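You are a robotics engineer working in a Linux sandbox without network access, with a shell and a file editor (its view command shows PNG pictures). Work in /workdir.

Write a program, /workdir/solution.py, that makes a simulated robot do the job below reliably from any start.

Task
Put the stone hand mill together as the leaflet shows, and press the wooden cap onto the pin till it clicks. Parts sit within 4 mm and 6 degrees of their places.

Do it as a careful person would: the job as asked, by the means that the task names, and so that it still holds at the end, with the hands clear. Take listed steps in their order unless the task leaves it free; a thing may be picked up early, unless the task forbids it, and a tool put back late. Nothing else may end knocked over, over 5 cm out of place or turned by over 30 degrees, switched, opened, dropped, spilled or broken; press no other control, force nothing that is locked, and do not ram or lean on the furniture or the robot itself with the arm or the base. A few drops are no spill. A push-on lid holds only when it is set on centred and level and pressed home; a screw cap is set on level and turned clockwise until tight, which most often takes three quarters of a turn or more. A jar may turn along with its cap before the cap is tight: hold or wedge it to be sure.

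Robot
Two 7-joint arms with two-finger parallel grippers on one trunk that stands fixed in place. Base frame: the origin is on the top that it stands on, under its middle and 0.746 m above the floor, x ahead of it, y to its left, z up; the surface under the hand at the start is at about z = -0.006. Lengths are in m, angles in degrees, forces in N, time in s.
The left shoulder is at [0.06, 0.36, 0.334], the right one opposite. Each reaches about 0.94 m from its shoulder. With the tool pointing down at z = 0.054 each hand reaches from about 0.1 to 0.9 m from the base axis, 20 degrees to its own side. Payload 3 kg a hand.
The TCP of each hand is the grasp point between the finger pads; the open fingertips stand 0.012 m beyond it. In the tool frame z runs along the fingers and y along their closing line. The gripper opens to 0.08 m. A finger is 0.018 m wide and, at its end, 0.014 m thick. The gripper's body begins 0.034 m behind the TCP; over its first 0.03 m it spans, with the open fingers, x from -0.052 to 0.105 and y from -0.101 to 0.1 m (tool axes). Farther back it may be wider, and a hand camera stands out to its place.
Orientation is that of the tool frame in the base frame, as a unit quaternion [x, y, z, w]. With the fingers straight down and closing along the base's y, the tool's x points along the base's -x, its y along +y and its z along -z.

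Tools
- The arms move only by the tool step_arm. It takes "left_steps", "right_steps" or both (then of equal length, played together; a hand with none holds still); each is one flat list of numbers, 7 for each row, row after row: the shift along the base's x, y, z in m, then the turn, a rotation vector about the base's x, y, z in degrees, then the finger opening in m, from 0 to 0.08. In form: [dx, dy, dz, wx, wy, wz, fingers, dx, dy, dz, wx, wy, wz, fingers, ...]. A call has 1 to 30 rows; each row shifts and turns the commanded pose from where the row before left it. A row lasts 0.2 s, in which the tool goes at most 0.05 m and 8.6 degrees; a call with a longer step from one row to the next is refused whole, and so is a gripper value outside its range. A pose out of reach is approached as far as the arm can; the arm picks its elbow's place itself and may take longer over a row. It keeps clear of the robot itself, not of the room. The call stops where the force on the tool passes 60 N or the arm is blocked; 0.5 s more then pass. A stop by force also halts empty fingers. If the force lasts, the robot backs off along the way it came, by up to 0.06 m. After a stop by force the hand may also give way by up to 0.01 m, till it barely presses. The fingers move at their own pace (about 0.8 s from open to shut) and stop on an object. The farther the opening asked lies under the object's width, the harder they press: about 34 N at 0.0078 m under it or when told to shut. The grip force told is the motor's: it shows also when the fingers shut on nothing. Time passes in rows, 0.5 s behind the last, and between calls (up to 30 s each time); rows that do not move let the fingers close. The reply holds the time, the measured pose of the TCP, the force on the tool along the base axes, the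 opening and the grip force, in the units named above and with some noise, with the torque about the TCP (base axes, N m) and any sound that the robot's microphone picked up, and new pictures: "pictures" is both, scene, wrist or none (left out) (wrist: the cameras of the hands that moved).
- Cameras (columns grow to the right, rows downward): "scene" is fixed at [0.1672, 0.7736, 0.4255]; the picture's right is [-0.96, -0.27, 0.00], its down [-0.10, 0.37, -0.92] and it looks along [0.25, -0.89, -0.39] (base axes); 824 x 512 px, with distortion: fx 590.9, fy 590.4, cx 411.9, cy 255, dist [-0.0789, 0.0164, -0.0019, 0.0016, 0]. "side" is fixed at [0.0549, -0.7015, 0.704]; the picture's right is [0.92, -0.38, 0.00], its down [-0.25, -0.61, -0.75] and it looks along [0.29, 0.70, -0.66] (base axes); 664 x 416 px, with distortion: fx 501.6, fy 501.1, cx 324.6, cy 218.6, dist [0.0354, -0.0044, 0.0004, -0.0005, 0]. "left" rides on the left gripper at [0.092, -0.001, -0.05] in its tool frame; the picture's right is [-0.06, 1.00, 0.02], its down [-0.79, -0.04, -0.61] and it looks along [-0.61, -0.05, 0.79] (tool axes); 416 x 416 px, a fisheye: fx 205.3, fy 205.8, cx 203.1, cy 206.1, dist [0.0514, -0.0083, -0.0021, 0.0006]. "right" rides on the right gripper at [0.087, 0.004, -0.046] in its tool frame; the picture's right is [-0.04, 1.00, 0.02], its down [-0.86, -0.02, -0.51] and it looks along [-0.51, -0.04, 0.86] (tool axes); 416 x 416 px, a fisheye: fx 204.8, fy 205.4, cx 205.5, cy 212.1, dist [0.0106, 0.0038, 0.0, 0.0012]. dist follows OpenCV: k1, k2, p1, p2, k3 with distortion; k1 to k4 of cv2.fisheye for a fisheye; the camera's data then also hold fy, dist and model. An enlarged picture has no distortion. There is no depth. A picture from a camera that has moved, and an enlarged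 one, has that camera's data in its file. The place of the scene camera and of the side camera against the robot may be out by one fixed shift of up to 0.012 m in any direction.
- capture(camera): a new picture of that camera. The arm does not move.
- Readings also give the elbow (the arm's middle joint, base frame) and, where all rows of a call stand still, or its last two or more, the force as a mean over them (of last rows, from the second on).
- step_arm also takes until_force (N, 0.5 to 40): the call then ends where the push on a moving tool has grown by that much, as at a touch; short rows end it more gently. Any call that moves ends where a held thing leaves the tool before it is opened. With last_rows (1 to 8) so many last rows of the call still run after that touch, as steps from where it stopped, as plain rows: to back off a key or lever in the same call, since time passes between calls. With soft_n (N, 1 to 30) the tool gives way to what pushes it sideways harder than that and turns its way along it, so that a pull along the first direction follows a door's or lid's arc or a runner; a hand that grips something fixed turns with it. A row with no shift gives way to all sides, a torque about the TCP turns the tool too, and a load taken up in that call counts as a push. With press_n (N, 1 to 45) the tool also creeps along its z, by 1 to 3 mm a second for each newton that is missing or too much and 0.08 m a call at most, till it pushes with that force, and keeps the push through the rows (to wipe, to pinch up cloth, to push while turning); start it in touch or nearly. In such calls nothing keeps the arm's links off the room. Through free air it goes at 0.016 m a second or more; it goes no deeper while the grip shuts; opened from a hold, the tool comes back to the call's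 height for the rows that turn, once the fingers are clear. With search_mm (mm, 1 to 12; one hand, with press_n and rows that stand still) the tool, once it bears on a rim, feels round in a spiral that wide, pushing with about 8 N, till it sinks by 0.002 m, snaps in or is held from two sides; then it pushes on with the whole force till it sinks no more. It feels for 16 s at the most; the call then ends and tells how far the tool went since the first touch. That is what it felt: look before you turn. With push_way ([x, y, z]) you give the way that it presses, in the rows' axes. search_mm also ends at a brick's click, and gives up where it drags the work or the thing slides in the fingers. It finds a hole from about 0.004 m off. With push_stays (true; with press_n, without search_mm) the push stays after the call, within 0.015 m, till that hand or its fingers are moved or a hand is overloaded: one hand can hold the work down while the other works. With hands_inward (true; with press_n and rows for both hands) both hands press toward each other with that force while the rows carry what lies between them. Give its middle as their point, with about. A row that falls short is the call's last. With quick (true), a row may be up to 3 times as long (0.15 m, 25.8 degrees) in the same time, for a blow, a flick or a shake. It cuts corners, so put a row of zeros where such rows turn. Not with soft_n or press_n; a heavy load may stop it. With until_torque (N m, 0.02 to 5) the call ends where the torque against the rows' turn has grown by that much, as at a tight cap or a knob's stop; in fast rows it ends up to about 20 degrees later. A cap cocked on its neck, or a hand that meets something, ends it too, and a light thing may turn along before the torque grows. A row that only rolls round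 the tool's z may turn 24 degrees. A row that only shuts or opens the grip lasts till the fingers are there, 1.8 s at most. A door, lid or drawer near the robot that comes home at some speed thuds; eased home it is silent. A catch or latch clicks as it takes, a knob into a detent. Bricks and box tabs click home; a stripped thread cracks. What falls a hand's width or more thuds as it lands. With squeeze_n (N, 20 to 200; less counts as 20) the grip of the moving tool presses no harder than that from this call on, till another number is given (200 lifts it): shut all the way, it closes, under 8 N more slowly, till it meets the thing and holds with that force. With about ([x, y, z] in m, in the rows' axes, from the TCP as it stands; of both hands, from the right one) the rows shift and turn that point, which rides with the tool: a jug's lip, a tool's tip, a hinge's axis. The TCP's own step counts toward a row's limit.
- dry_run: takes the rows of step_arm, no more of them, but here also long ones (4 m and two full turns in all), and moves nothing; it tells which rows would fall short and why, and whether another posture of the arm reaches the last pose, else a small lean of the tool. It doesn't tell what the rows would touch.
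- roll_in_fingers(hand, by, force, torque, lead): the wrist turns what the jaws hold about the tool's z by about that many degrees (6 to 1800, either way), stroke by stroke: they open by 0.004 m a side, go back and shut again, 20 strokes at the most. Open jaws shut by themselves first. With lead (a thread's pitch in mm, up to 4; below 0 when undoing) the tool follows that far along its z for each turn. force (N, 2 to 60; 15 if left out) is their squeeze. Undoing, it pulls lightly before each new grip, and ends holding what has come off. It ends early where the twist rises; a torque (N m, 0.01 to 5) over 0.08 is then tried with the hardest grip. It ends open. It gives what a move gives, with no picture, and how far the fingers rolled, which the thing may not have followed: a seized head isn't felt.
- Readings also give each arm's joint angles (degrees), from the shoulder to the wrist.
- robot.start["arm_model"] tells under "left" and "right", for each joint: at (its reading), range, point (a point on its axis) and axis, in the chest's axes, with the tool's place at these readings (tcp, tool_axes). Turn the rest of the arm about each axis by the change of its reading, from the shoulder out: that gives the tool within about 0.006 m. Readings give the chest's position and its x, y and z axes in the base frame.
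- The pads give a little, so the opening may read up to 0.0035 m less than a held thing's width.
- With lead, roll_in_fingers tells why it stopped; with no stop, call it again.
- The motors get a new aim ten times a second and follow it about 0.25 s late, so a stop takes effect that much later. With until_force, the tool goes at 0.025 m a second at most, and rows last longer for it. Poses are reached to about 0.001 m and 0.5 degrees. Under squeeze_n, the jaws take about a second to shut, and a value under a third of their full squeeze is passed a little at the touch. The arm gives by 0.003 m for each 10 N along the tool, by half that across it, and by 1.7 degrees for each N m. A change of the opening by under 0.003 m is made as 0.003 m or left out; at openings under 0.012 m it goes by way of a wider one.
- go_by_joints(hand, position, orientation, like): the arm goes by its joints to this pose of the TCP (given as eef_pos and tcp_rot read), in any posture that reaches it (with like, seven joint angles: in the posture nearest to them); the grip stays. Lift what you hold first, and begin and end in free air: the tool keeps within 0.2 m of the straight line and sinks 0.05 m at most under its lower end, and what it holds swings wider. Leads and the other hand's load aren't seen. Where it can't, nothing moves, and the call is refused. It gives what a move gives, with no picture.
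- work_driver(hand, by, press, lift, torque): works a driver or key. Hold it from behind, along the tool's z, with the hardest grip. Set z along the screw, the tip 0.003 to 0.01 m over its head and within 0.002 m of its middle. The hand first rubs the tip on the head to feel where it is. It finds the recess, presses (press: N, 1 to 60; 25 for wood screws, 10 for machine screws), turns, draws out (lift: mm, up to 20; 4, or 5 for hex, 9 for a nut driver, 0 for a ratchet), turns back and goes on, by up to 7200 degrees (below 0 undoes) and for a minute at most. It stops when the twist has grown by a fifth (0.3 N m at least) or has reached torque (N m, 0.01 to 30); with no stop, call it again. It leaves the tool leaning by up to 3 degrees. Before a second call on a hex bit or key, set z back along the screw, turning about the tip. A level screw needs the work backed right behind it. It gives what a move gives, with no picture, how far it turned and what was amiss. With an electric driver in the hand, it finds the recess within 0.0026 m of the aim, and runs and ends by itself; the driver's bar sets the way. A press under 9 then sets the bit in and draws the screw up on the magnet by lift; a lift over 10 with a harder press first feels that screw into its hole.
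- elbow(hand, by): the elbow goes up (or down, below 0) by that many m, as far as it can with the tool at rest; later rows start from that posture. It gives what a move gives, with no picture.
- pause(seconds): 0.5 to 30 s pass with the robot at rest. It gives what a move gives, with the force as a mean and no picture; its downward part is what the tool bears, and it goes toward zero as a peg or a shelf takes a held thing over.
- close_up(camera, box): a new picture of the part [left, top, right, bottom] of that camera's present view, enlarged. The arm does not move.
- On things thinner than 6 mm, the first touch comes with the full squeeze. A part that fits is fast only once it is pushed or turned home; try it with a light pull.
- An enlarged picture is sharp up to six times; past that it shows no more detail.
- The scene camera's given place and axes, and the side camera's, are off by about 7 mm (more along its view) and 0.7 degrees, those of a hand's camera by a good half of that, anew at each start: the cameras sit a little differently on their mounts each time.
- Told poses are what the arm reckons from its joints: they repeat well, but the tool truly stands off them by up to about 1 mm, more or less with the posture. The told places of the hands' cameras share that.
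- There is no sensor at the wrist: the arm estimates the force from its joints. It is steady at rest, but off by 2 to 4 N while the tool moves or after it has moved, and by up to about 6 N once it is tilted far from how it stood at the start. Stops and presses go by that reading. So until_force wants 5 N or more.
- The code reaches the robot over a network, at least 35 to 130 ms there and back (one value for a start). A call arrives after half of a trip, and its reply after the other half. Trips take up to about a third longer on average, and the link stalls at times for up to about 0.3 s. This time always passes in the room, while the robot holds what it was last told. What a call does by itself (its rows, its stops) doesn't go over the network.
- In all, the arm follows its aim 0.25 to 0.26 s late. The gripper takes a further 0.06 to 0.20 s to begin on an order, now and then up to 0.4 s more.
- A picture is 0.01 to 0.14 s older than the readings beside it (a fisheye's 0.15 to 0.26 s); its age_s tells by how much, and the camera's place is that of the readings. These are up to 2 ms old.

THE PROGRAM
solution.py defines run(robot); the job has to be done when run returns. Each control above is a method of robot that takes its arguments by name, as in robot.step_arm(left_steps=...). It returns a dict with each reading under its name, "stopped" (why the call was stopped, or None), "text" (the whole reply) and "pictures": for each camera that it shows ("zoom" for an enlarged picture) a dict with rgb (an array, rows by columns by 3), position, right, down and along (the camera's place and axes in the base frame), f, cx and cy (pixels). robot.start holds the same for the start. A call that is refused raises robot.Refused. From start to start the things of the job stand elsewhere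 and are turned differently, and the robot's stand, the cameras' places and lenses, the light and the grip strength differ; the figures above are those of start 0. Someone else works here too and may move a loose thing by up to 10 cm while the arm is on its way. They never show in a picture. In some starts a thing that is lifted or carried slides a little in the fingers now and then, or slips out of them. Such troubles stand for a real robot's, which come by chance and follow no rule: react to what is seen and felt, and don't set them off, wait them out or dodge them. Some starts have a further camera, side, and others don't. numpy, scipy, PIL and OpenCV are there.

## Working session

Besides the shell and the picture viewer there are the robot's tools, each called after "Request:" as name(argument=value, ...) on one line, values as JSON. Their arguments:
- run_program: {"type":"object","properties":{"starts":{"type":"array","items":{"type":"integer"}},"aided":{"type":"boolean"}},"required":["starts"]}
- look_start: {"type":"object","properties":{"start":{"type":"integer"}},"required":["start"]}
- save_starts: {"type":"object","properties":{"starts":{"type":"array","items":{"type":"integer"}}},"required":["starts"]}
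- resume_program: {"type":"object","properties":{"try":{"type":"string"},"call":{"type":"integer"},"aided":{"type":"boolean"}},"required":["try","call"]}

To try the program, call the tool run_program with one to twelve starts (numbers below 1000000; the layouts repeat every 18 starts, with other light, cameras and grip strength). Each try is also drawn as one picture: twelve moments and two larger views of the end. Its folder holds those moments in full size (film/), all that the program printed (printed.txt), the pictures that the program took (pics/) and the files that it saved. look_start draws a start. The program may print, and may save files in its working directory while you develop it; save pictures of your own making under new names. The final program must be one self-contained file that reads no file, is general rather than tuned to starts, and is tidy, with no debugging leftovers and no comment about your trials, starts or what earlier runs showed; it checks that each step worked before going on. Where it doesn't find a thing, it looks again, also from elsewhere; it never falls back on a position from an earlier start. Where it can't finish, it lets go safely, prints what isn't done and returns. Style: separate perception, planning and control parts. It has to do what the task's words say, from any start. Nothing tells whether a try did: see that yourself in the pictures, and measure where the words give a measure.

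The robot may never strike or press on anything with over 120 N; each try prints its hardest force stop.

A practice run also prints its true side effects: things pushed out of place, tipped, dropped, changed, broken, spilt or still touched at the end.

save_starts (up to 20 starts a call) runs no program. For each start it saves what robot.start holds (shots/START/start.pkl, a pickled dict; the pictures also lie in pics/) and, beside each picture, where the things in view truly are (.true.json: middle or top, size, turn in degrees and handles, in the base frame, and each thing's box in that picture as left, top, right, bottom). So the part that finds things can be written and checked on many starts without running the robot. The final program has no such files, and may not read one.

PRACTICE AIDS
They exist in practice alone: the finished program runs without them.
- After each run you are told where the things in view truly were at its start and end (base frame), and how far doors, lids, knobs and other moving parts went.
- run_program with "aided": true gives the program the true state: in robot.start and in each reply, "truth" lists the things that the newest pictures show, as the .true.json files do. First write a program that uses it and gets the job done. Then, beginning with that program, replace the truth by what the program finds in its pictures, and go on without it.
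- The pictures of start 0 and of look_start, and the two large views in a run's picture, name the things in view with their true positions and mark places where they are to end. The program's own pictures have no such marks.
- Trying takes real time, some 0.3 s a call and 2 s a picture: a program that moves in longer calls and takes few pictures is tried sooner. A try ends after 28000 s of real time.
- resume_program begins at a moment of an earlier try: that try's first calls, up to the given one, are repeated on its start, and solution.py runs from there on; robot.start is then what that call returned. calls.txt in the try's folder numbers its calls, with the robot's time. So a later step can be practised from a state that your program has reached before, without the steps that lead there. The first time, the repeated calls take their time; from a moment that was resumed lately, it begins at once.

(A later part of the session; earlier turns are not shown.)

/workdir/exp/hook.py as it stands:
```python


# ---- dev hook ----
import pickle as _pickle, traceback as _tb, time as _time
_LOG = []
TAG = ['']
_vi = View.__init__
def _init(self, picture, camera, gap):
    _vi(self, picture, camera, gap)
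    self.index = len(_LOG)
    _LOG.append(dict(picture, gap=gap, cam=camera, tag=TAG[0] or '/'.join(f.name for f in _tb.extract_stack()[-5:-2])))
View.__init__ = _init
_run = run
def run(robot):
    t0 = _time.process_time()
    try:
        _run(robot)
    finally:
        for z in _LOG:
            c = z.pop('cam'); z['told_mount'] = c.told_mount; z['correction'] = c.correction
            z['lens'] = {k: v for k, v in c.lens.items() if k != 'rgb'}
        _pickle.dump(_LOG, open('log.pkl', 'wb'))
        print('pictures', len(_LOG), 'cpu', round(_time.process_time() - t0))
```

```bash
cd /workdir && ls && wc -l src/*.py exp/*.py && cat build.sh && cat src/a_geometry.py
```

```text
build.sh
exp
mont.py
pics
runs
shots
solution.py
src
start0
tmp
tools_truth.py
   375 src/a_geometry.py
   323 src/b_perception.py
    95 src/c_finding.py
   339 src/d_planning.py
   291 src/e_control.py
   199 src/f_task.py
    35 exp/aid.py
    50 exp/cal.py
    47 exp/e1.py
    54 exp/e2.py
    44 exp/e3.py
    19 exp/e4.py
    35 exp/e5.py
    32 exp/e6.py
    23 exp/e7.py
    19 exp/e8.py
    23 exp/hook.py
    65 exp/lib0.py
    21 exp/meas.py
     7 exp/meas2.py
    22 exp/off.py
    21 exp/room.py
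    46 exp/shape.py
    14 exp/shape2.py
    26 exp/t1.py
    23 exp/t2.py
    58 exp/trace.py
  2306 total
#!/bin/bash
# build.sh            -> final solution.py
# build.sh dev [x.py] -> with logging hook (and an experiment's run())
cd /workdir
python3 - "$@" <<'PY'
import sys,glob
parts=[open(f).read().strip('\n') for f in sorted(glob.glob('src/*.py'))]
s='\n\n\n'.join(parts)+'\n'
if len(sys.argv)>1:
    for f in sys.argv[2:]: s+=open(f).read()
    s+=open('exp/hook.py').read()
open('solution.py','w').write(s)
compile(s,'solution.py','exec')
print(s.count('\n'),'lines')
PY
"""Assemble the stone hand mill: pin, upper stone, bridge, cap (pressed till it clicks), handle.

Geometry:   poses, and the shapes of the parts and of the hand.
Perception: finds those shapes in the hand cameras' pictures and calibrates the cameras.
Planning:   chooses viewpoints, grips and routes that keep clear of everything.
Control:    drives the arms and carries out the steps, checking each one.

Poses are 4 x 4 matrices in the base frame, in metres. Shapes are written in millimetres
for a mill of nominal size; the size of the mill at hand is measured on its base.
"""
import heapq
import itertools
from dataclasses import dataclass, replace
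from functools import cached_property, lru_cache

import cv2
import numpy as np
from scipy.optimize import least_squares
from scipy.spatial.transform import Rotation

# ======================================================================================
# Geometry
# ======================================================================================

MM = 0.001
X, Y, Z = np.eye(3)


def unit(v):
    return v / np.maximum(np.linalg.norm(v, axis=-1, keepdims=True), 1e-12)


def length(v):
    return np.linalg.norm(v, axis=-1)


def shift(v):
    pose = np.eye(4)
    pose[:3, 3] = v
    return pose


def turn(degrees):
    """The pose that turns by a rotation vector."""
    pose = np.eye(4)
    pose[:3, :3] = cv2.Rodrigues(np.radians(np.asarray(degrees, float)))[0]
    return pose


def turn_about(point, degrees):
    return shift(point) @ turn(degrees) @ shift(-point)


def inverse(pose):
    return np.linalg.inv(pose)


def origin(pose):
    return pose[:3, 3]


def axis(pose):
    return pose[:3, 2]


def apply(pose, points):
    return points @ pose[:3, :3].T + pose[:3, 3]


def to_local(pose, points):
    return (points - pose[:3, 3]) @ pose[:3, :3]


def turn_between(start, end):
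    return Rotation.from_matrix(end[:3, :3] @ start[:3, :3].T).as_rotvec(degrees=True)


def angle_between(a, b):
    return np.degrees(np.arccos(np.clip(unit(a) @ unit(b), -1, 1)))


def swing(a, b):
    """The shortest rotation vector that takes direction a to direction b."""
    normal = np.cross(a, b)
    if length(normal) < 1e-9:
        normal = np.cross(a, Y if abs(a[1]) < 0.9 else X)
    return unit(normal) * angle_between(a, b)


def heading(v):
    return np.degrees(np.arctan2(v[1], v[0]))


def wrap(degrees):
    return (degrees + 180) % 360 - 180


FINGERS_DOWN = turn(180 * Y)


def box_distance(points, low, high):
    outside = np.maximum(low - points, points - high)
    return length(np.maximum(outside, 0)) + np.minimum(outside.max(-1), 0)


def box_surface(low, high, spacing):
    ticks = [np.linspace(a, b, int(np.ceil((b - a) / spacing)) + 1) for a, b in zip(low, high)]
    points = np.stack(np.meshgrid(*ticks), -1).reshape(-1, 3)
    return points[box_distance(points, low, high) > -1e-9]


def straight_edge(start, end, normal_a, normal_b, spacing):
    """Edge samples: each is a point, a tangent and the normals of the two faces."""
    start, end = np.array(start, float), np.array(end, float)
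    count = max(2, round(length(end - start) / spacing))
    return np.array([[start + (end - start) * (i + 0.5) / count, unit(end - start), normal_a, normal_b]
                     for i in range(count)])


def round_edge(centre, radius, normal_a, normal_b, spacing):
    """Edge samples on a level circle; the normals are given as (outward, upward)."""
    count = max(16, round(2 * np.pi * radius / spacing))
    angles = np.arange(count) * 2 * np.pi / count
    out = np.outer(np.cos(angles), X) + np.outer(np.sin(angles), Y)
    return np.stack([centre + radius * out, np.cross(Z, out),
                     normal_a[0] * out + normal_a[1] * Z, normal_b[0] * out + normal_b[1] * Z], 1)


class Shape:
    """A solid that stands on its origin, with z up. Sharp edges show even inside its outline."""

    def __init__(self, radius, height):
        self.radius, self.height = radius, height
        self.edges, self.sharp = np.zeros((0, 4, 3)), np.zeros(0, bool)

    def add_edge(self, samples, sharp=True):
        self.edges = np.concatenate([self.edges, samples])
        self.sharp = np.concatenate([self.sharp, np.full(len(samples), sharp)])

    def outline(self, eye):
        """Points and tangents of the lines that face the eye."""
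        facing = np.einsum("nij,nj->ni", self.edges[:, 2:], eye - self.edges[:, 0]) > 0
        shown = (facing[:, 0] != facing[:, 1]) | (self.sharp & facing[:, 0])
        return self.edges[shown, 0], self.edges[shown, 1]


class Block(Shape):
    def __init__(self, size, spacing, bore=0.0):
        super().__init__(np.hypot(size[0], size[1]) / 2, size[2])
        self.low = np.array([-size[0] / 2, -size[1] / 2, 0])
        self.high = self.low + size
        self.surface = box_surface(self.low, self.high, 2 * spacing)
        for i, a, b in itertools.product(range(3), (-1, 1), (-1, 1)):
            along, first, second = np.roll(np.eye(3), -i, 0)
            middle = (self.low + self.high + (a * first + b * second) * size) / 2
            half = along * size / 2
            self.add_edge(straight_edge(middle - half, middle + half, a * first, b * second, spacing), False)
        if bore:
            self.add_edge(round_edge(0 * Z, bore, (0, -1), (0, -1), spacing / 2))
            self.add_edge(round_edge(size[2] * Z, bore, (0, 1), (0, 1), spacing / 2))

    def distance(self, points):
        return box_distance(points, self.low, self.high)


class Turned(Shape):
    """A solid of revolution. Its profile of (radius, height) corners runs up the outer side."""

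    def __init__(self, profile, spacing, sharp=()):
        self.corners = np.array(profile, float)
        super().__init__(*self.corners.max(0))
        self.sides = np.roll(self.corners, -1, 0) - self.corners
        normals = unit(self.sides)[:, ::-1] * [1, -1]
        flanks = []
        for i, (corner, side) in enumerate(zip(self.corners, self.sides)):
            if corner[0] > 0:
                ring_spacing = min(spacing, max(corner[0] / 8, 1.0))
                self.add_edge(round_edge(corner[1] * Z, corner[0], normals[i - 1], normals[i], ring_spacing),
                              i in sharp)
            if side[1] > 0:
                count = max(1, round(length(side) / spacing))
                flanks += [[*(corner + side * (k + 0.5) / count), *normals[i]] for k in range(count)]
        self.flanks = np.array(flanks)
        rings = [*self.corners[self.corners[:, 0] > 0], *self.flanks[::3, :2]]
        self.surface = np.concatenate([round_edge(z * Z, r, (0, 1), (0, 1), 5.0)[:, 0] for r, z in rings])

    def outline(self, eye):
        points, tangents = ([part] for part in super().outline(eye))
        r, z, outward, upward = self.flanks.T
        cosine = (r * outward - upward * (eye[2] - z)) / (outward * max(np.hypot(*eye[:2]), 1e-6))
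        grazed = np.abs(cosine) < 1
        r, z, outward, upward = self.flanks[grazed].T
        for sign in (-1, 1):
            angle = np.arctan2(eye[1], eye[0]) + sign * np.arccos(cosine[grazed])
            c, s = np.cos(angle), np.sin(angle)
            points.append(np.array([r * c, r * s, z]).T)
            tangents.append(np.array([-upward * c, -upward * s, outward]).T)
        return np.concatenate(points), np.concatenate(tangents)

    def distance(self, points):
        r = np.hypot(points[..., 0], points[..., 1])[..., None] - self.corners[:, 0]
        z = points[..., 2:] - self.corners[:, 1]
        dr, dz = self.sides.T
        along = np.clip((r * dr + z * dz) / (dr * dr + dz * dz), 0, 1)
        on_axis = (self.corners[:, 0] == 0) & (dr == 0)
        gap = np.hypot(r - along * dr, z - along * dz)[..., ~on_axis].min(-1)
        crossed = ((z < 0) != (z < dz)) & ((r * dz < z * dr) == (dz > 0)) & ~on_axis
        return np.where(crossed.sum(-1) % 2, -gap, gap)


STONE_RADIUS, STONE_HEIGHT, EYE_RADIUS = 69.9, 30.0, 22.8
SLOT_HALF_LENGTH, SLOT_HALF_WIDTH, SLOT_DEPTH = 42.9, 10.9, 10.0
HANDLE_OFFSET, HANDLE_HOLE_RADIUS, TENON_LENGTH = 50.0, 8.5, 24.3
TRAY_FLOOR, BORE_FLOOR, BED_HEIGHT, BOSS_HEIGHT = 12.0, 34.0, 52.0, 58.0
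PIN_SHOULDER, PIN_LENGTH = 56.6, 65.6
BRIDGE_SIZE = (82.3, 19.7, 17.7)
BOARD_SIZE = (180.0, 180.0, 10.0)


class Runner(Turned):
    """The upper stone: its slot runs along x and its handle hole lies on +y."""

    def __init__(self):
        r, h, eye = STONE_RADIUS, STONE_HEIGHT, EYE_RADIUS
        super().__init__([(eye, 0), (r - 0.8, 0), (r, 2), (r, h - 4.4), (r - 4.4, h), (eye + 2, h), (eye, h - 2.4)],
                         4.0, sharp=(3, 4, 6))
        self.slot_low = np.array([-SLOT_HALF_LENGTH, -SLOT_HALF_WIDTH, h - SLOT_DEPTH])
        self.slot_high = np.array([SLOT_HALF_LENGTH, SLOT_HALF_WIDTH, 2 * h])
        kept = box_distance(self.edges[:, 0], self.slot_low, self.slot_high) > 0
        self.edges, self.sharp = self.edges[kept], self.sharp[kept]
        for a, b in itertools.product((-1, 1), repeat=2):
            corner = (a * SLOT_HALF_LENGTH, b * SLOT_HALF_WIDTH, h)
            self.add_edge(straight_edge((a * eye, corner[1], h), corner, Z, Z, 1.2))
            self.add_edge(straight_edge((corner[0], 0, h), corner, Z, Z, 1.2))
        self.add_edge(round_edge(HANDLE_OFFSET * Y + h * Z, HANDLE_HOLE_RADIUS, (0, 1), (0, 1), 0.9))

    def distance(self, points):
        slot = box_distance(points, self.slot_low, self.slot_high)
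        hole = np.hypot(points[..., 0], points[..., 1] - HANDLE_OFFSET) - HANDLE_HOLE_RADIUS
        return np.maximum(super().distance(points), -np.minimum(slot, hole))


class Rack(Block):
    """The board that carries two sockets."""

    def __init__(self):
        super().__init__(BOARD_SIZE, 6.0)
        self.socket = Turned([(8.4, 0), (15, 0), (15, 14), (8.4, 14)], 3.0)
        self.places = np.array([[-45, 45, BOARD_SIZE[2]], [45, 45, BOARD_SIZE[2]]])
        for place, (radius, height) in itertools.product(self.places, self.socket.corners[2:]):
            self.add_edge(round_edge(place + height * Z, radius, (0, 1), (0, 1), 3.0))

    def distance(self, points):
        sockets = [self.socket.distance(points - place) for place in self.places]
        return np.min([super().distance(points), *sockets], 0)


class Easel(Shape):
    """The leaflet on its stand: its foot runs along y and it leans back toward +x."""

    def __init__(self, width=420.0, slope=300.0, lean=np.radians(30), depth=193.0):
        super().__init__(np.hypot(width / 2, depth), slope * np.cos(lean) + 5)
        top, half = slope * np.array([np.sin(lean), 0, np.cos(lean)]), width / 2 * Y
        self.normal = np.array([-np.cos(lean), 0, np.sin(lean)])
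        self.low, self.high = -half, half + depth * X + self.height * Z
        self.surface = np.array([-half, half, top - half, top + half])
        for start, end in ((-half, half), (top - half, top + half), (-half, top - half), (half, top + half)):
            self.add_edge(straight_edge(start + 3 * Z, end + 3 * Z, self.normal, self.normal, 8.0))

    def distance(self, points):
        return np.maximum(box_distance(points, self.low, self.high), points @ self.normal)


SHAPES = {
    "base": Turned([(0, 0), (94.4, 0), (105, 28), (99, 28), (94, TRAY_FLOOR), (STONE_RADIUS, TRAY_FLOOR),
                    (STONE_RADIUS, BED_HEIGHT - 2), (STONE_RADIUS - 2, BED_HEIGHT), (22.2, BED_HEIGHT),
                    (18, BOSS_HEIGHT), (8.4, BOSS_HEIGHT), (7.5, BOSS_HEIGHT - 1), (7.5, BORE_FLOOR),
                    (0, BORE_FLOOR)], 5.0, sharp=(2, 3, 5, 7, 9, 11)),
    "stone": Runner(),
    "pin": Turned([(0, 0), (6, 0), (7, 1), (7, 28), (5, 30), (5, PIN_SHOULDER - 0.5), (4, PIN_SHOULDER),
                   (4, PIN_LENGTH - 1.3), (2.8, PIN_LENGTH), (0, PIN_LENGTH)], 1.2, sharp=(3, 4, 5, 7)),
    "bridge": Block(BRIDGE_SIZE, 2.0, bore=5.9),
    "cap": Turned([(0, 0), (12.5, 0), (13, 2), (13, 14), (11, 19), (6.2, 22), (0, 22)], 1.0),
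    "handle": Turned([(0, 0), (7.9, 0), (7.9, TENON_LENGTH), (10.6, TENON_LENGTH), (11.9, 38), (13.4, 70),
                      (12, 86), (9.5, 89.4), (4.7, 92), (0, 92)], 1.5),
    "board": Block(BOARD_SIZE, 6.0),
    "rack": Rack(),
    "leaflet": Easel(),
}


@dataclass(frozen=True, eq=False)
class Thing:
    """A shape at a pose; score tells how well the pictures bear it out, from 0 to 1."""
    kind: str
    pose: np.ndarray
    scale: float = 1.0
    score: float = 0.0

    @property
    def shape(self):
        return SHAPES[self.kind]

    @property
    def mm(self):
        return self.scale * MM

    @property
    def middle(self):
        return self.on_axis(self.shape.height / 2)

    @property
    def extent(self):
        return np.hypot(self.shape.radius, self.shape.height / 2) * self.mm

    @property
    def tilt(self):
        return angle_between(axis(self.pose), Z)

    def on_axis(self, height):
        return apply(self.pose, height * self.mm * Z)

    def at(self, pose):
        return replace(self, pose=pose)

    def moved(self, motion):
        return self.at(motion @ self.pose)

    def surface(self):
        return apply(self.pose, self.shape.surface * self.mm)

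    def distance(self, points):
        return self.shape.distance(to_local(self.pose, points) / self.mm) * self.mm

    def outline(self, eye):
        points, tangents = self.shape.outline(to_local(self.pose, eye) / self.mm)
        return apply(self.pose, points * self.mm), tangents @ self.pose[:3, :3].T

    def set_down(self, spot):
        """The thing in the same attitude, resting with its middle over spot."""
        foot = np.array([*self.middle[:2], self.surface()[:, 2].min()])
        return self.moved(shift(spot - foot))


FINGERTIP, WIDE_OPEN = 12 * MM, 80 * MM


def finger_boxes(gap):
    """The fingers in the tool frame, as boxes (frame, low corner, high corner)."""
    boxes = []
    for side in (0, 180):
        pad = turn(side * Z) @ shift(gap / 2 * Y)
        shank = pad @ shift(np.array([0, 12, -5]) * MM) @ turn(30 * X)
        boxes += [(pad, (-9, 0, -5.5), (9, 15, 12)), (shank, (-10, -4, -22), (10, 4, 0)),
                  (pad, (-10.5, 12, -36), (10.5, 27, -23))]
    return [(frame, np.array(low) * MM, np.array(high) * MM) for frame, low, high in boxes]


PALM_BOX = (np.eye(4), np.array([-23, -103, -112]) * MM, np.array([23, 103, -34]) * MM)


@lru_cache(maxsize=None)
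def finger_points(gap):
    return np.concatenate([apply(frame, box_surface(low, high, 4.5 * MM))
                           for frame, low, high in finger_boxes(gap)])


def body_points(camera):
    """Points on the palm, the camera with its bracket and the wrist, in the tool frame."""
    boxes = [(PALM_BOX[1] / MM, PALM_BOX[2] / MM, 11), ((-53, -19, -88), (-28, 19, -48), 11),
             (camera / MM - (14, 16, 30), camera / MM + (24, 16, 6), 10), ((23, -7, -100), (85, 7, -68), 14),
             ((-48, -100, -165), (48, 100, -112), 25), ((-60, -60, -290), (60, 60, -165), 25)]
    return np.concatenate([box_surface(np.array(low), np.array(high), step) for low, high, step in boxes]) * MM
```

```bash
cd /workdir && cat src/b_perception.py src/c_finding.py
```

```text
# ======================================================================================
# Perception
# ======================================================================================

EDGE_CONTRAST = 0.02
DIRECTIONS = 12


def camera_pose(picture):
    pose = shift(picture["position"])
    axes = np.column_stack([picture["right"], picture["down"], picture["along"]])
    pose[:3, :3] = Rotation.from_matrix(axes).as_matrix()
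    return pose


def lens_project(lens, points):
    """Pixels of points given in the camera's frame."""
    centre = np.array([lens["cx"], lens["cy"]])
    if lens.get("model") != "fisheye":
        return points[..., :2] / np.maximum(points[..., 2:], 1e-4) * lens["f"] + centre
    angle = np.arctan2(length(points[..., :2]), points[..., 2])[..., None]
    bent = angle * np.polyval([*lens["dist"][::-1], 1], np.minimum(angle, 1.4) ** 2)
    return unit(points[..., :2]) * bent * [lens["f"], lens["fy"]] + centre


def sample(image, pixels):
    pixels = np.clip(pixels, -1e4, 1e4).astype(np.float32)
    return cv2.remap(image, pixels[..., 0], pixels[..., 1], cv2.INTER_LINEAR)


def peak_offset(before, peak, after):
    return np.clip(0.5 * (before - after) / np.minimum(before - 2 * peak + after, -1e-9), -1, 1)


class HandCamera:
    """A hand's camera: its told place on the tool, and the correction that calibration finds."""

    def __init__(self, picture, tool):
        self.lens = picture
        self.told_mount = inverse(tool) @ camera_pose(picture)
        self.correction = np.eye(4)

    @property
    def mount(self):
        return self.told_mount @ self.correction

    def frame(self, tool, points, margin):
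        """The square part of the camera's picture that holds the points with a margin round them."""
        local = to_local(tool @ self.mount, points)
        pixels = lens_project(self.lens, local)
        size = min(self.lens["rgb"].shape[:2])
        half = np.ptp(pixels, axis=0).max() / 2 + self.lens["f"] * margin / length(local).min()
        half = np.clip(half, size / 14, size / 3)
        centre = np.clip((pixels.min(0) + pixels.max(0)) / 2, half, size - half)
        return [int(v) for v in (*(centre - half), *(centre + half))]


class View:
    """One picture of a hand camera."""

    def __init__(self, picture, camera, gap):
        self.picture, self.camera, self.gap = picture, camera, gap
        self.told_pose = camera_pose(picture)
        self.tool = self.told_pose @ inverse(camera.told_mount)
        self.size = np.array(picture["rgb"].shape[1::-1])

    @property
    def pose(self):
        return self.told_pose @ self.camera.correction

    @property
    def eye(self):
        return origin(self.pose)

    def project(self, points):
        return lens_project(self.picture, to_local(self.pose, points))

    def on_level(self, pixels, height):
        """Where the rays through pixels of an enlarged picture meet a level plane."""
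        flat = (pixels - [self.picture["cx"], self.picture["cy"]]) / self.picture["f"]
        rays = np.column_stack([flat, np.ones(len(flat))]) @ self.pose[:3, :3].T
        return self.eye + rays * (height - self.eye[2]) / rays[:, 2:]

    def linearise(self, points, tangents):
        """Pixels of edge points, their change per metre of shift, and the edges' normals."""
        pixels = self.project(points[:, None] + np.vstack([0 * Z, 1e-4 * np.eye(3)]))
        rate = (pixels[:, 1:] - pixels[:, :1]) / 1e-4
        along = unit(np.einsum("ni,nij->nj", tangents, rate))
        return pixels[:, 0], rate, along[:, ::-1] * [-1, 1]

    def shows(self, points, obstacles=()):
        """Which points lie in the picture, hidden neither by the hand nor by the obstacles."""
        pixels = self.project(points)
        shown = ((pixels > 4) & (pixels < self.size - 5)).all(1)
        shown &= unit(points - self.eye) @ axis(self.pose) > 0.5
        for frame, low, high in [*finger_boxes(self.gap), PALM_BOX]:
            eye = to_local(self.tool @ frame, self.eye)
            rays = to_local(self.tool @ frame, points) - eye + 1e-12
            near, far = (low - 0.7 * MM - eye) / rays, (high + 0.7 * MM - eye) / rays
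            enter, leave = np.minimum(near, far).max(1), np.maximum(near, far).min(1)
            shown &= ~((enter < leave) & (enter < 1) & (leave > 0))
        steps = np.cumsum(np.linspace(1, 9, 28))[:, None] * MM
        for thing in obstacles:
            trail = points[shown, None] + unit(self.eye - points[shown])[:, None] * steps
            near = length(trail - thing.middle) < thing.extent
            near[near] = thing.distance(trail[near]) < -0.15 * MM
            shown[shown] = ~near.any(1)
        return shown

    @cached_property
    def colour(self):
        return cv2.GaussianBlur(self.picture["rgb"].astype(np.float32), (0, 0), 0.9)

    @cached_property
    def tensor(self):
        """Products of the colour gradients (xx, xy, yy), relative to the brightness nearby."""
        level = 8 * (cv2.GaussianBlur(self.colour.mean(2), (0, 0), 8)[..., None] + 15)
        gx = cv2.Sobel(self.colour, cv2.CV_32F, 1, 0) / level
        gy = cv2.Sobel(self.colour, cv2.CV_32F, 0, 1) / level
        gx, gy = (2 * g - g.mean(2, keepdims=True) for g in (gx, gy))
        return np.dstack([(gx * gx).mean(2), (gx * gy).mean(2), (gy * gy).mean(2)])

    @staticmethod
    def contrast(tensor, nx, ny):
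        """The strength of an edge with this normal; edges that run another way count for nothing."""
        xx, xy, yy = np.moveaxis(tensor, -1, 0)
        across = xx * nx * nx + 2 * xy * nx * ny + yy * ny * ny
        return np.sqrt(np.maximum(across - 5 * (xx + yy - across), 0))

    def profiles(self, pixels, normals, offsets):
        """Edge strength at offsets along each normal, averaged over a short piece of the edge."""
        line = pixels[:, None] + normals[:, None] * offsets[:, None]
        along = normals[:, None, ::-1] * [-1, 1]
        tensor = sum(sample(self.tensor, line + k * along) for k in (-1.5, 0, 1.5)) / 3
        return self.contrast(tensor, normals[:, :1], normals[:, 1:])

    @cached_property
    def edge_maps(self):
        """For each direction, how surely such an edge passes within a pixel or so."""
        maps = []
        for angle in np.arange(DIRECTIONS) * np.pi / DIRECTIONS:
            strength = self.contrast(self.tensor, np.cos(angle), np.sin(angle)).astype(np.float32)
            usual = cv2.GaussianBlur(strength, (0, 0), 7)
            sure = strength / (strength + usual + EDGE_CONTRAST)
            maps.append(cv2.GaussianBlur(cv2.dilate(sure, np.ones((3, 3))), (0, 0), 0.6))
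        return np.array(maps)


def visible_outline(thing, view, obstacles):
    points, tangents = thing.outline(view.eye)
    shown = view.shows(points, [thing, *obstacles])
    return points[shown], tangents[shown]


def match_edges(view, points, tangents, reach):
    """For each outline point: its offset to the picture's edge nearby (pixels), how sure that
    edge is, and how the offset changes when the point shifts."""
    pixels, rate, normals = view.linearise(points, tangents)
    gain = np.einsum("nij,nj->ni", rate, normals)
    span = np.clip(reach * np.median(length(gain)), 2, 40)
    offsets = np.arange(-np.ceil(span) - 1, np.ceil(span) + 2)
    strength = view.profiles(pixels, normals, offsets)
    before, middle, after = strength[:, :-2], strength[:, 1:-1], strength[:, 2:]
    sure = middle / (middle + EDGE_CONTRAST) * ((middle >= before) & (middle > after))
    best = np.arange(len(points)), (sure * np.exp(-(offsets[1:-1] / span) ** 2)).argmax(1)
    return offsets[1:-1][best[1]] + peak_offset(before[best], middle[best], after[best]), sure[best], gain, span


def agreement(thing, views, obstacles=()):
    """How much of the thing's visible outline lies on edges of the pictures, from 0 to 1."""
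    marks = []
    for view in views:
        points, tangents = visible_outline(thing, view, obstacles)
        if len(points) >= 8:
            offset, sure, _, span = match_edges(view, points, tangents, 0.8 * MM)
            marks.append(np.minimum(2 * sure, 1) * np.exp(-(offset / (0.6 * span)) ** 2))
    return float(np.concatenate(marks).mean()) if marks else 0.0


FREE = (0.02, 0.02, 0.02, 0.5, 0.5, 0.5, 0)
LEVEL = (0.02, 0.02, 0.02, 0, 0, 0.5, 0)
SLIDING = (0.02, 0.02, 0, 0, 0, 0.5, 0)
LEVEL_AND_SIZE = (0.02, 0.02, 0.02, 0, 0, 0.5, 0.1)


def fit(thing, views, freedom=FREE, reach=4 * MM, obstacles=(), frame=np.eye(4)):
    """Move the thing till its outline lies on the pictures' edges.

    freedom tells how far it is expected to shift (m) and turn (rad) along the axes of frame,
    and to change in size."""
    spread = np.diag(np.array(freedom, float))
    spread[:3], spread[3:6] = frame[:3, :3] @ spread[:3], frame[:3, :3] @ spread[3:6]
    travelled = np.zeros(7)
    for window in np.geomspace(reach, 0.7 * MM, 9):
        rows, offsets, weights, spans = [], [], [], []
        for view in views:
            points, tangents = visible_outline(thing, view, obstacles)
            if len(points) < 8:
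                continue
            offset, sure, gain, span = match_edges(view, points, tangents, window)
            arm = points - thing.middle
            rows.append(np.column_stack([gain, np.cross(arm, gain), (arm * gain).sum(1)]) @ spread)
            offsets.append(offset)
            weights.append(0.2 * sure ** 2)
            spans.append(np.full(len(points), span))
        if not rows:
            return replace(thing, score=0.0)
        rows, offsets, weights, spans = map(np.concatenate, (rows, offsets, weights, spans))
        step = np.zeros(7)
        for softness in (1, 0.5, 0.3, 0.3):
            weighted = rows.T * weights / (1 + ((offsets - rows @ step) / (softness * spans)) ** 2) ** 2
            step = np.linalg.solve(weighted @ rows + np.eye(7), weighted @ offsets - travelled)
        travelled += step
        change = spread @ step
        grown = replace(thing, scale=thing.scale * (1 + change[6]))
        thing = grown.moved(shift(thing.middle + change[:3]) @ turn(np.degrees(change[3:6])) @ shift(-grown.middle))
    return replace(thing, score=agreement(thing, views, obstacles))


def sweep(guesses, spots, shifts, views, obstacles=()):
    """Try each guess, moved to each spot and by each small shift; the best matches come first."""
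    found = []
    detail = 48 if len(guesses) > 30 else 96
    shifts = shifts.astype(np.float32)
    for spot in spots:
        things = [guess.moved(shift(spot)) for guess in guesses]
        top = things[0].middle + Z * min(things[0].extent, 0.03)
        seeing = [view for view in views if view.shows(top[None], obstacles)[0]]
        seeing = sorted(seeing, key=lambda view: length(view.eye - spot) / view.picture["f"])[:4]
        if len(seeing) < min(2, len(views)):
            continue
        total = np.full((len(things), len(shifts)), 0.15)
        for view in seeing:
            outlines = [np.stack(thing.outline(view.eye)) for thing in things]
            points, tangents = np.concatenate(
                [line[:, np.linspace(0, line.shape[1] - 1, detail).astype(int)] for line in outlines], 1)
            pixels, rate, normals = view.linearise(points, tangents)
            way = np.round(np.arctan2(normals[:, 1], normals[:, 0]) / np.pi * DIRECTIONS).astype(int) % DIRECTIONS
            column, row = (np.clip((pixels[:, i:i + 1] + 0.5).astype(np.float32)
                                   + rate[..., i].astype(np.float32) @ shifts.T, 0, view.size[i] - 1).astype(np.int32)
                           for i in (0, 1))
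            marks = view.edge_maps.ravel()[(way[:, None] * view.size[1] + row) * view.size[0] + column]
            total += marks.reshape(len(things), detail, -1).mean(1)
        total /= len(seeing) + 0.5
        for i in np.argsort(-total.max(1))[:4]:
            found.append(replace(things[i].moved(shift(shifts[total[i].argmax()])), score=total[i].max()))
    return best_first(found)


def best_first(things):
    return sorted(things, key=lambda thing: -thing.score)


def distinct(things, spacing, count):
    kept = []
    for thing in things:
        if all(length(thing.middle - other.middle) > spacing for other in kept):
            kept.append(thing)
        if len(kept) == count:
            break
    return kept


def lattice(xs, ys, zs):
    return np.array(list(itertools.product(xs, ys, zs)), float)


def span_of(half, step):
    return np.linspace(-half, half, 2 * round(half / step) + 1)


def match_speckles(views, centre, radius, reach):
    """Pixels of the same patches of a stone's speckled top in all views: (patch, view, 2)."""
    pitch, half = 0.4 * MM, 22
    ticks = span_of(radius + reach + 0.012, pitch)
    ground = centre + np.dstack([*np.meshgrid(ticks, ticks), np.zeros((len(ticks),) * 2)])
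    pitch, slack = ticks[1] - ticks[0], round(reach / pitch)
    flats = []
    for view in views:
        grey = np.log(sample(view.colour, view.project(ground)).mean(2) + 10)
        flats.append(np.clip(grey - cv2.GaussianBlur(grey, (0, 0), 4), -0.1, 0.1))
    patches = []
    for k, angle in enumerate(np.radians(np.arange(0, 360, 15))):
        out = np.array([np.cos(angle), np.sin(angle)]) * radius * (1 - 0.2 * (k % 2))
        x, y = np.round(len(ticks) // 2 + out / pitch).astype(int)
        patch, wide = flats[0][y - half:y + half + 1, x - half:x + half + 1], half + slack
        pixels = []
        for view, flat in zip(views, flats):
            match = cv2.matchTemplate(flat[y - wide:y + wide + 1, x - wide:x + wide + 1], patch, cv2.TM_CCOEFF_NORMED)
            i, j = np.add(cv2.minMaxLoc(match[1:-1, 1:-1])[3], 1)
            if match[j, i] > 0.5:
                moved = [i + peak_offset(*match[j, i - 1:i + 2]) - slack,
                         j + peak_offset(*match[j - 1:j + 2, i]) - slack, 0]
                pixels.append(view.project(ground[y, x] + np.array(moved) * pitch))
        if len(pixels) == len(views):
            patches.append(pixels)
    return np.array(patches)


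def calibrate(camera, views, centre, radius):
    """Correct the camera's place so that its views of a level speckled face agree.

    Returns the face's height, or None if they cannot be made to agree."""
    def scatter(values):
        camera.correction = shift(values[:3] * MM) @ turn(values[3:6])
        points = np.array([view.on_level(patches[:, k], values[6] * MM)[:, :2] for k, view in enumerate(views)])
        return np.concatenate([(points - points.mean(0)).ravel() / MM, 0.05 * values[:3], 0.5 * values[3:6]])

    camera.correction = np.eye(4)
    values = np.array([0, 0, 0, 0, 0, 0, centre[2] / MM])
    for reach in (32 * MM, 3 * MM):
        patches = match_speckles(views, np.array([*centre[:2], values[6] * MM]), radius, reach)
        if len(patches) < 6:
            break
        values = least_squares(scatter, values, loss="soft_l1", f_scale=0.2).x
        error = np.median(np.abs(scatter(values)))
    else:
        if error < 0.3:
            return values[6] * MM
    camera.correction = np.eye(4)
    return None


# How each thing may rest: its tilt, and the turns to try with it (degrees).
ATTITUDES = {
    "base": [(0, [0])],
    "stone": [(0, range(0, 180, 15))],
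    "pin": [(0, [0]), (90, range(0, 360, 10))],
    "bridge": [(0, range(0, 180, 8)), (10, range(0, 360, 10)), (90, range(0, 90, 30))],
    "cap": [(0, [0]), (90, range(0, 360, 60)), (180, [0])],
    "handle": [(0, [0]), (86, range(0, 360, 10))],
    "board": [(0, range(0, 90, 3))],
    "leaflet": [(0, range(-24, 25, 2))],
}
SIZES = np.arange(0.88, 1.13, 0.04)
CELL = 0.06
RECOGNISED = 0.5


def candidates(kind, scales, spots, views, obstacles=(), count=1):
    """The likeliest places of a thing that rests near one of the spots, the best first."""
    guesses = [Thing(kind, turn(yaw * Z) @ turn(tilt * Y), scale).set_down(0 * Z)
               for scale in scales for tilt, yaws in ATTITUDES[kind] for yaw in yaws]
    steps = span_of(CELL / 2, 3 * MM)
    found = sweep(guesses, spots, lattice(steps, steps, [0]), views, obstacles)
    apart = (thing for thing in found if all(other.distance(thing.middle) > -3 * MM for other in obstacles))
    return distinct(apart, 0.02, count)


def look_alikes(thing):
    """The thing in those poses that are hard to tell apart from afar."""
    turns = {
        "stone": [0 * Z, 180 * Z],
        "pin": [0 * X, 180 * X],
        "handle": [0 * X, 180 * X],
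        "bridge": [angle * X for angle in range(0, 180, 30)],
        "cap": [0 * X, 180 * X, *(apply(turn(angle * Z), 90 * X) for angle in range(0, 360, 60))],
        "rack": [angle * Z for angle in range(0, 360, 90)],
    }.get(thing.kind, [0 * Z])
    return [thing.moved(turn_about(thing.middle, thing.pose[:3, :3] @ degrees)) for degrees in turns]


def levelled(thing):
    """The thing with that of its axes which is steepest set upright."""
    axes = np.concatenate([thing.pose[:3, :3].T, -thing.pose[:3, :3].T])
    return thing.moved(turn_about(thing.middle, swing(axes[axes[:, 2].argmax()], Z)))


def identify(guess, views, obstacles):
    """The exact pose of a thing that lies near the guess, from close views."""
    freedom = SLIDING if guess.kind in ("base", "rack") else FREE
    best = best_first([fit(thing, views, freedom, 6 * MM, obstacles) for thing in look_alikes(guess)])[0]
    starts = [best.moved(shift(step * axis(best.pose))) for step in span_of(freedom[2] / 2, 0.01)]
    return best_first([fit(thing, views, freedom, 3 * MM, obstacles) for thing in starts])[0]


def overview(views, spots):
    """The base and the leaflet, roughly; nothing unless both are seen."""
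    found = candidates("base", SIZES, spots, views) + candidates("leaflet", [1.0], spots, views)
    return found if len(found) == 2 and found[0].score > 0.46 and found[1].score > 0.38 else []


def measure_base(face, views):
    """The base, with its size, from close views and a first guess at the middle of its face."""
    guesses = [Thing("base", shift(face - BED_HEIGHT * scale * MM * Z), scale) for scale in SIZES]
    best = best_first([fit(guess, views[:3], LEVEL_AND_SIZE, 6 * MM) for guess in guesses])[0]
    return fit(best, views, LEVEL_AND_SIZE, 2 * MM)


def find_board(views, spots, scale, obstacles):
    """The board that lies near one of the spots, with sockets or without; nothing if none is seen."""
    found = candidates("board", [scale], spots, views, obstacles)
    if not found:
        return []
    racks = [fit(rack, views, SLIDING) for rack in look_alikes(replace(found[0], kind="rack"))]
    racks = best_first(racks)
    if racks[0].score > racks[-1].score + 0.06 and racks[0].score > 0.3:
        return racks[:1]
    near = spots[length(spots - found[0].middle) < 1.5 * CELL]
    return [board for board in candidates("board", SIZES, near, views, obstacles) if board.score > 0.45]


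def track(thing, view, obstacles):
    """A thing that may have slid a little since it was measured."""
    return best_first([fit(thing, [view], SLIDING, reach * MM, obstacles) for reach in (1.5, 3, 6)])[0]


def find_held(thing, view, obstacles):
    """A part between the fingers, where it may have slid along the pads or turned about their line."""
    give = 0.1 if thing.kind in ("stone", "bridge") else 0.01
    freedom = (4 * MM, 1 * MM, 4 * MM, give, 0.2, give, 0)
    best = best_first([fit(thing, [view], freedom, reach * MM, obstacles, view.tool) for reach in (2, 5)])[0]
    if best.score > 0.6:
        return best
    slips = [view.tool @ shift(np.array([x, 0, z]) * MM) @ turn(angle * Y) @ inverse(view.tool)
             for x, z, angle in lattice((-6, 0, 6), (0, 6), (-15, 0, 15))]
    return best_first([best, *(fit(thing.moved(slip), [view], freedom, 5 * MM, obstacles, view.tool)
                               for slip in slips)])[0]
```

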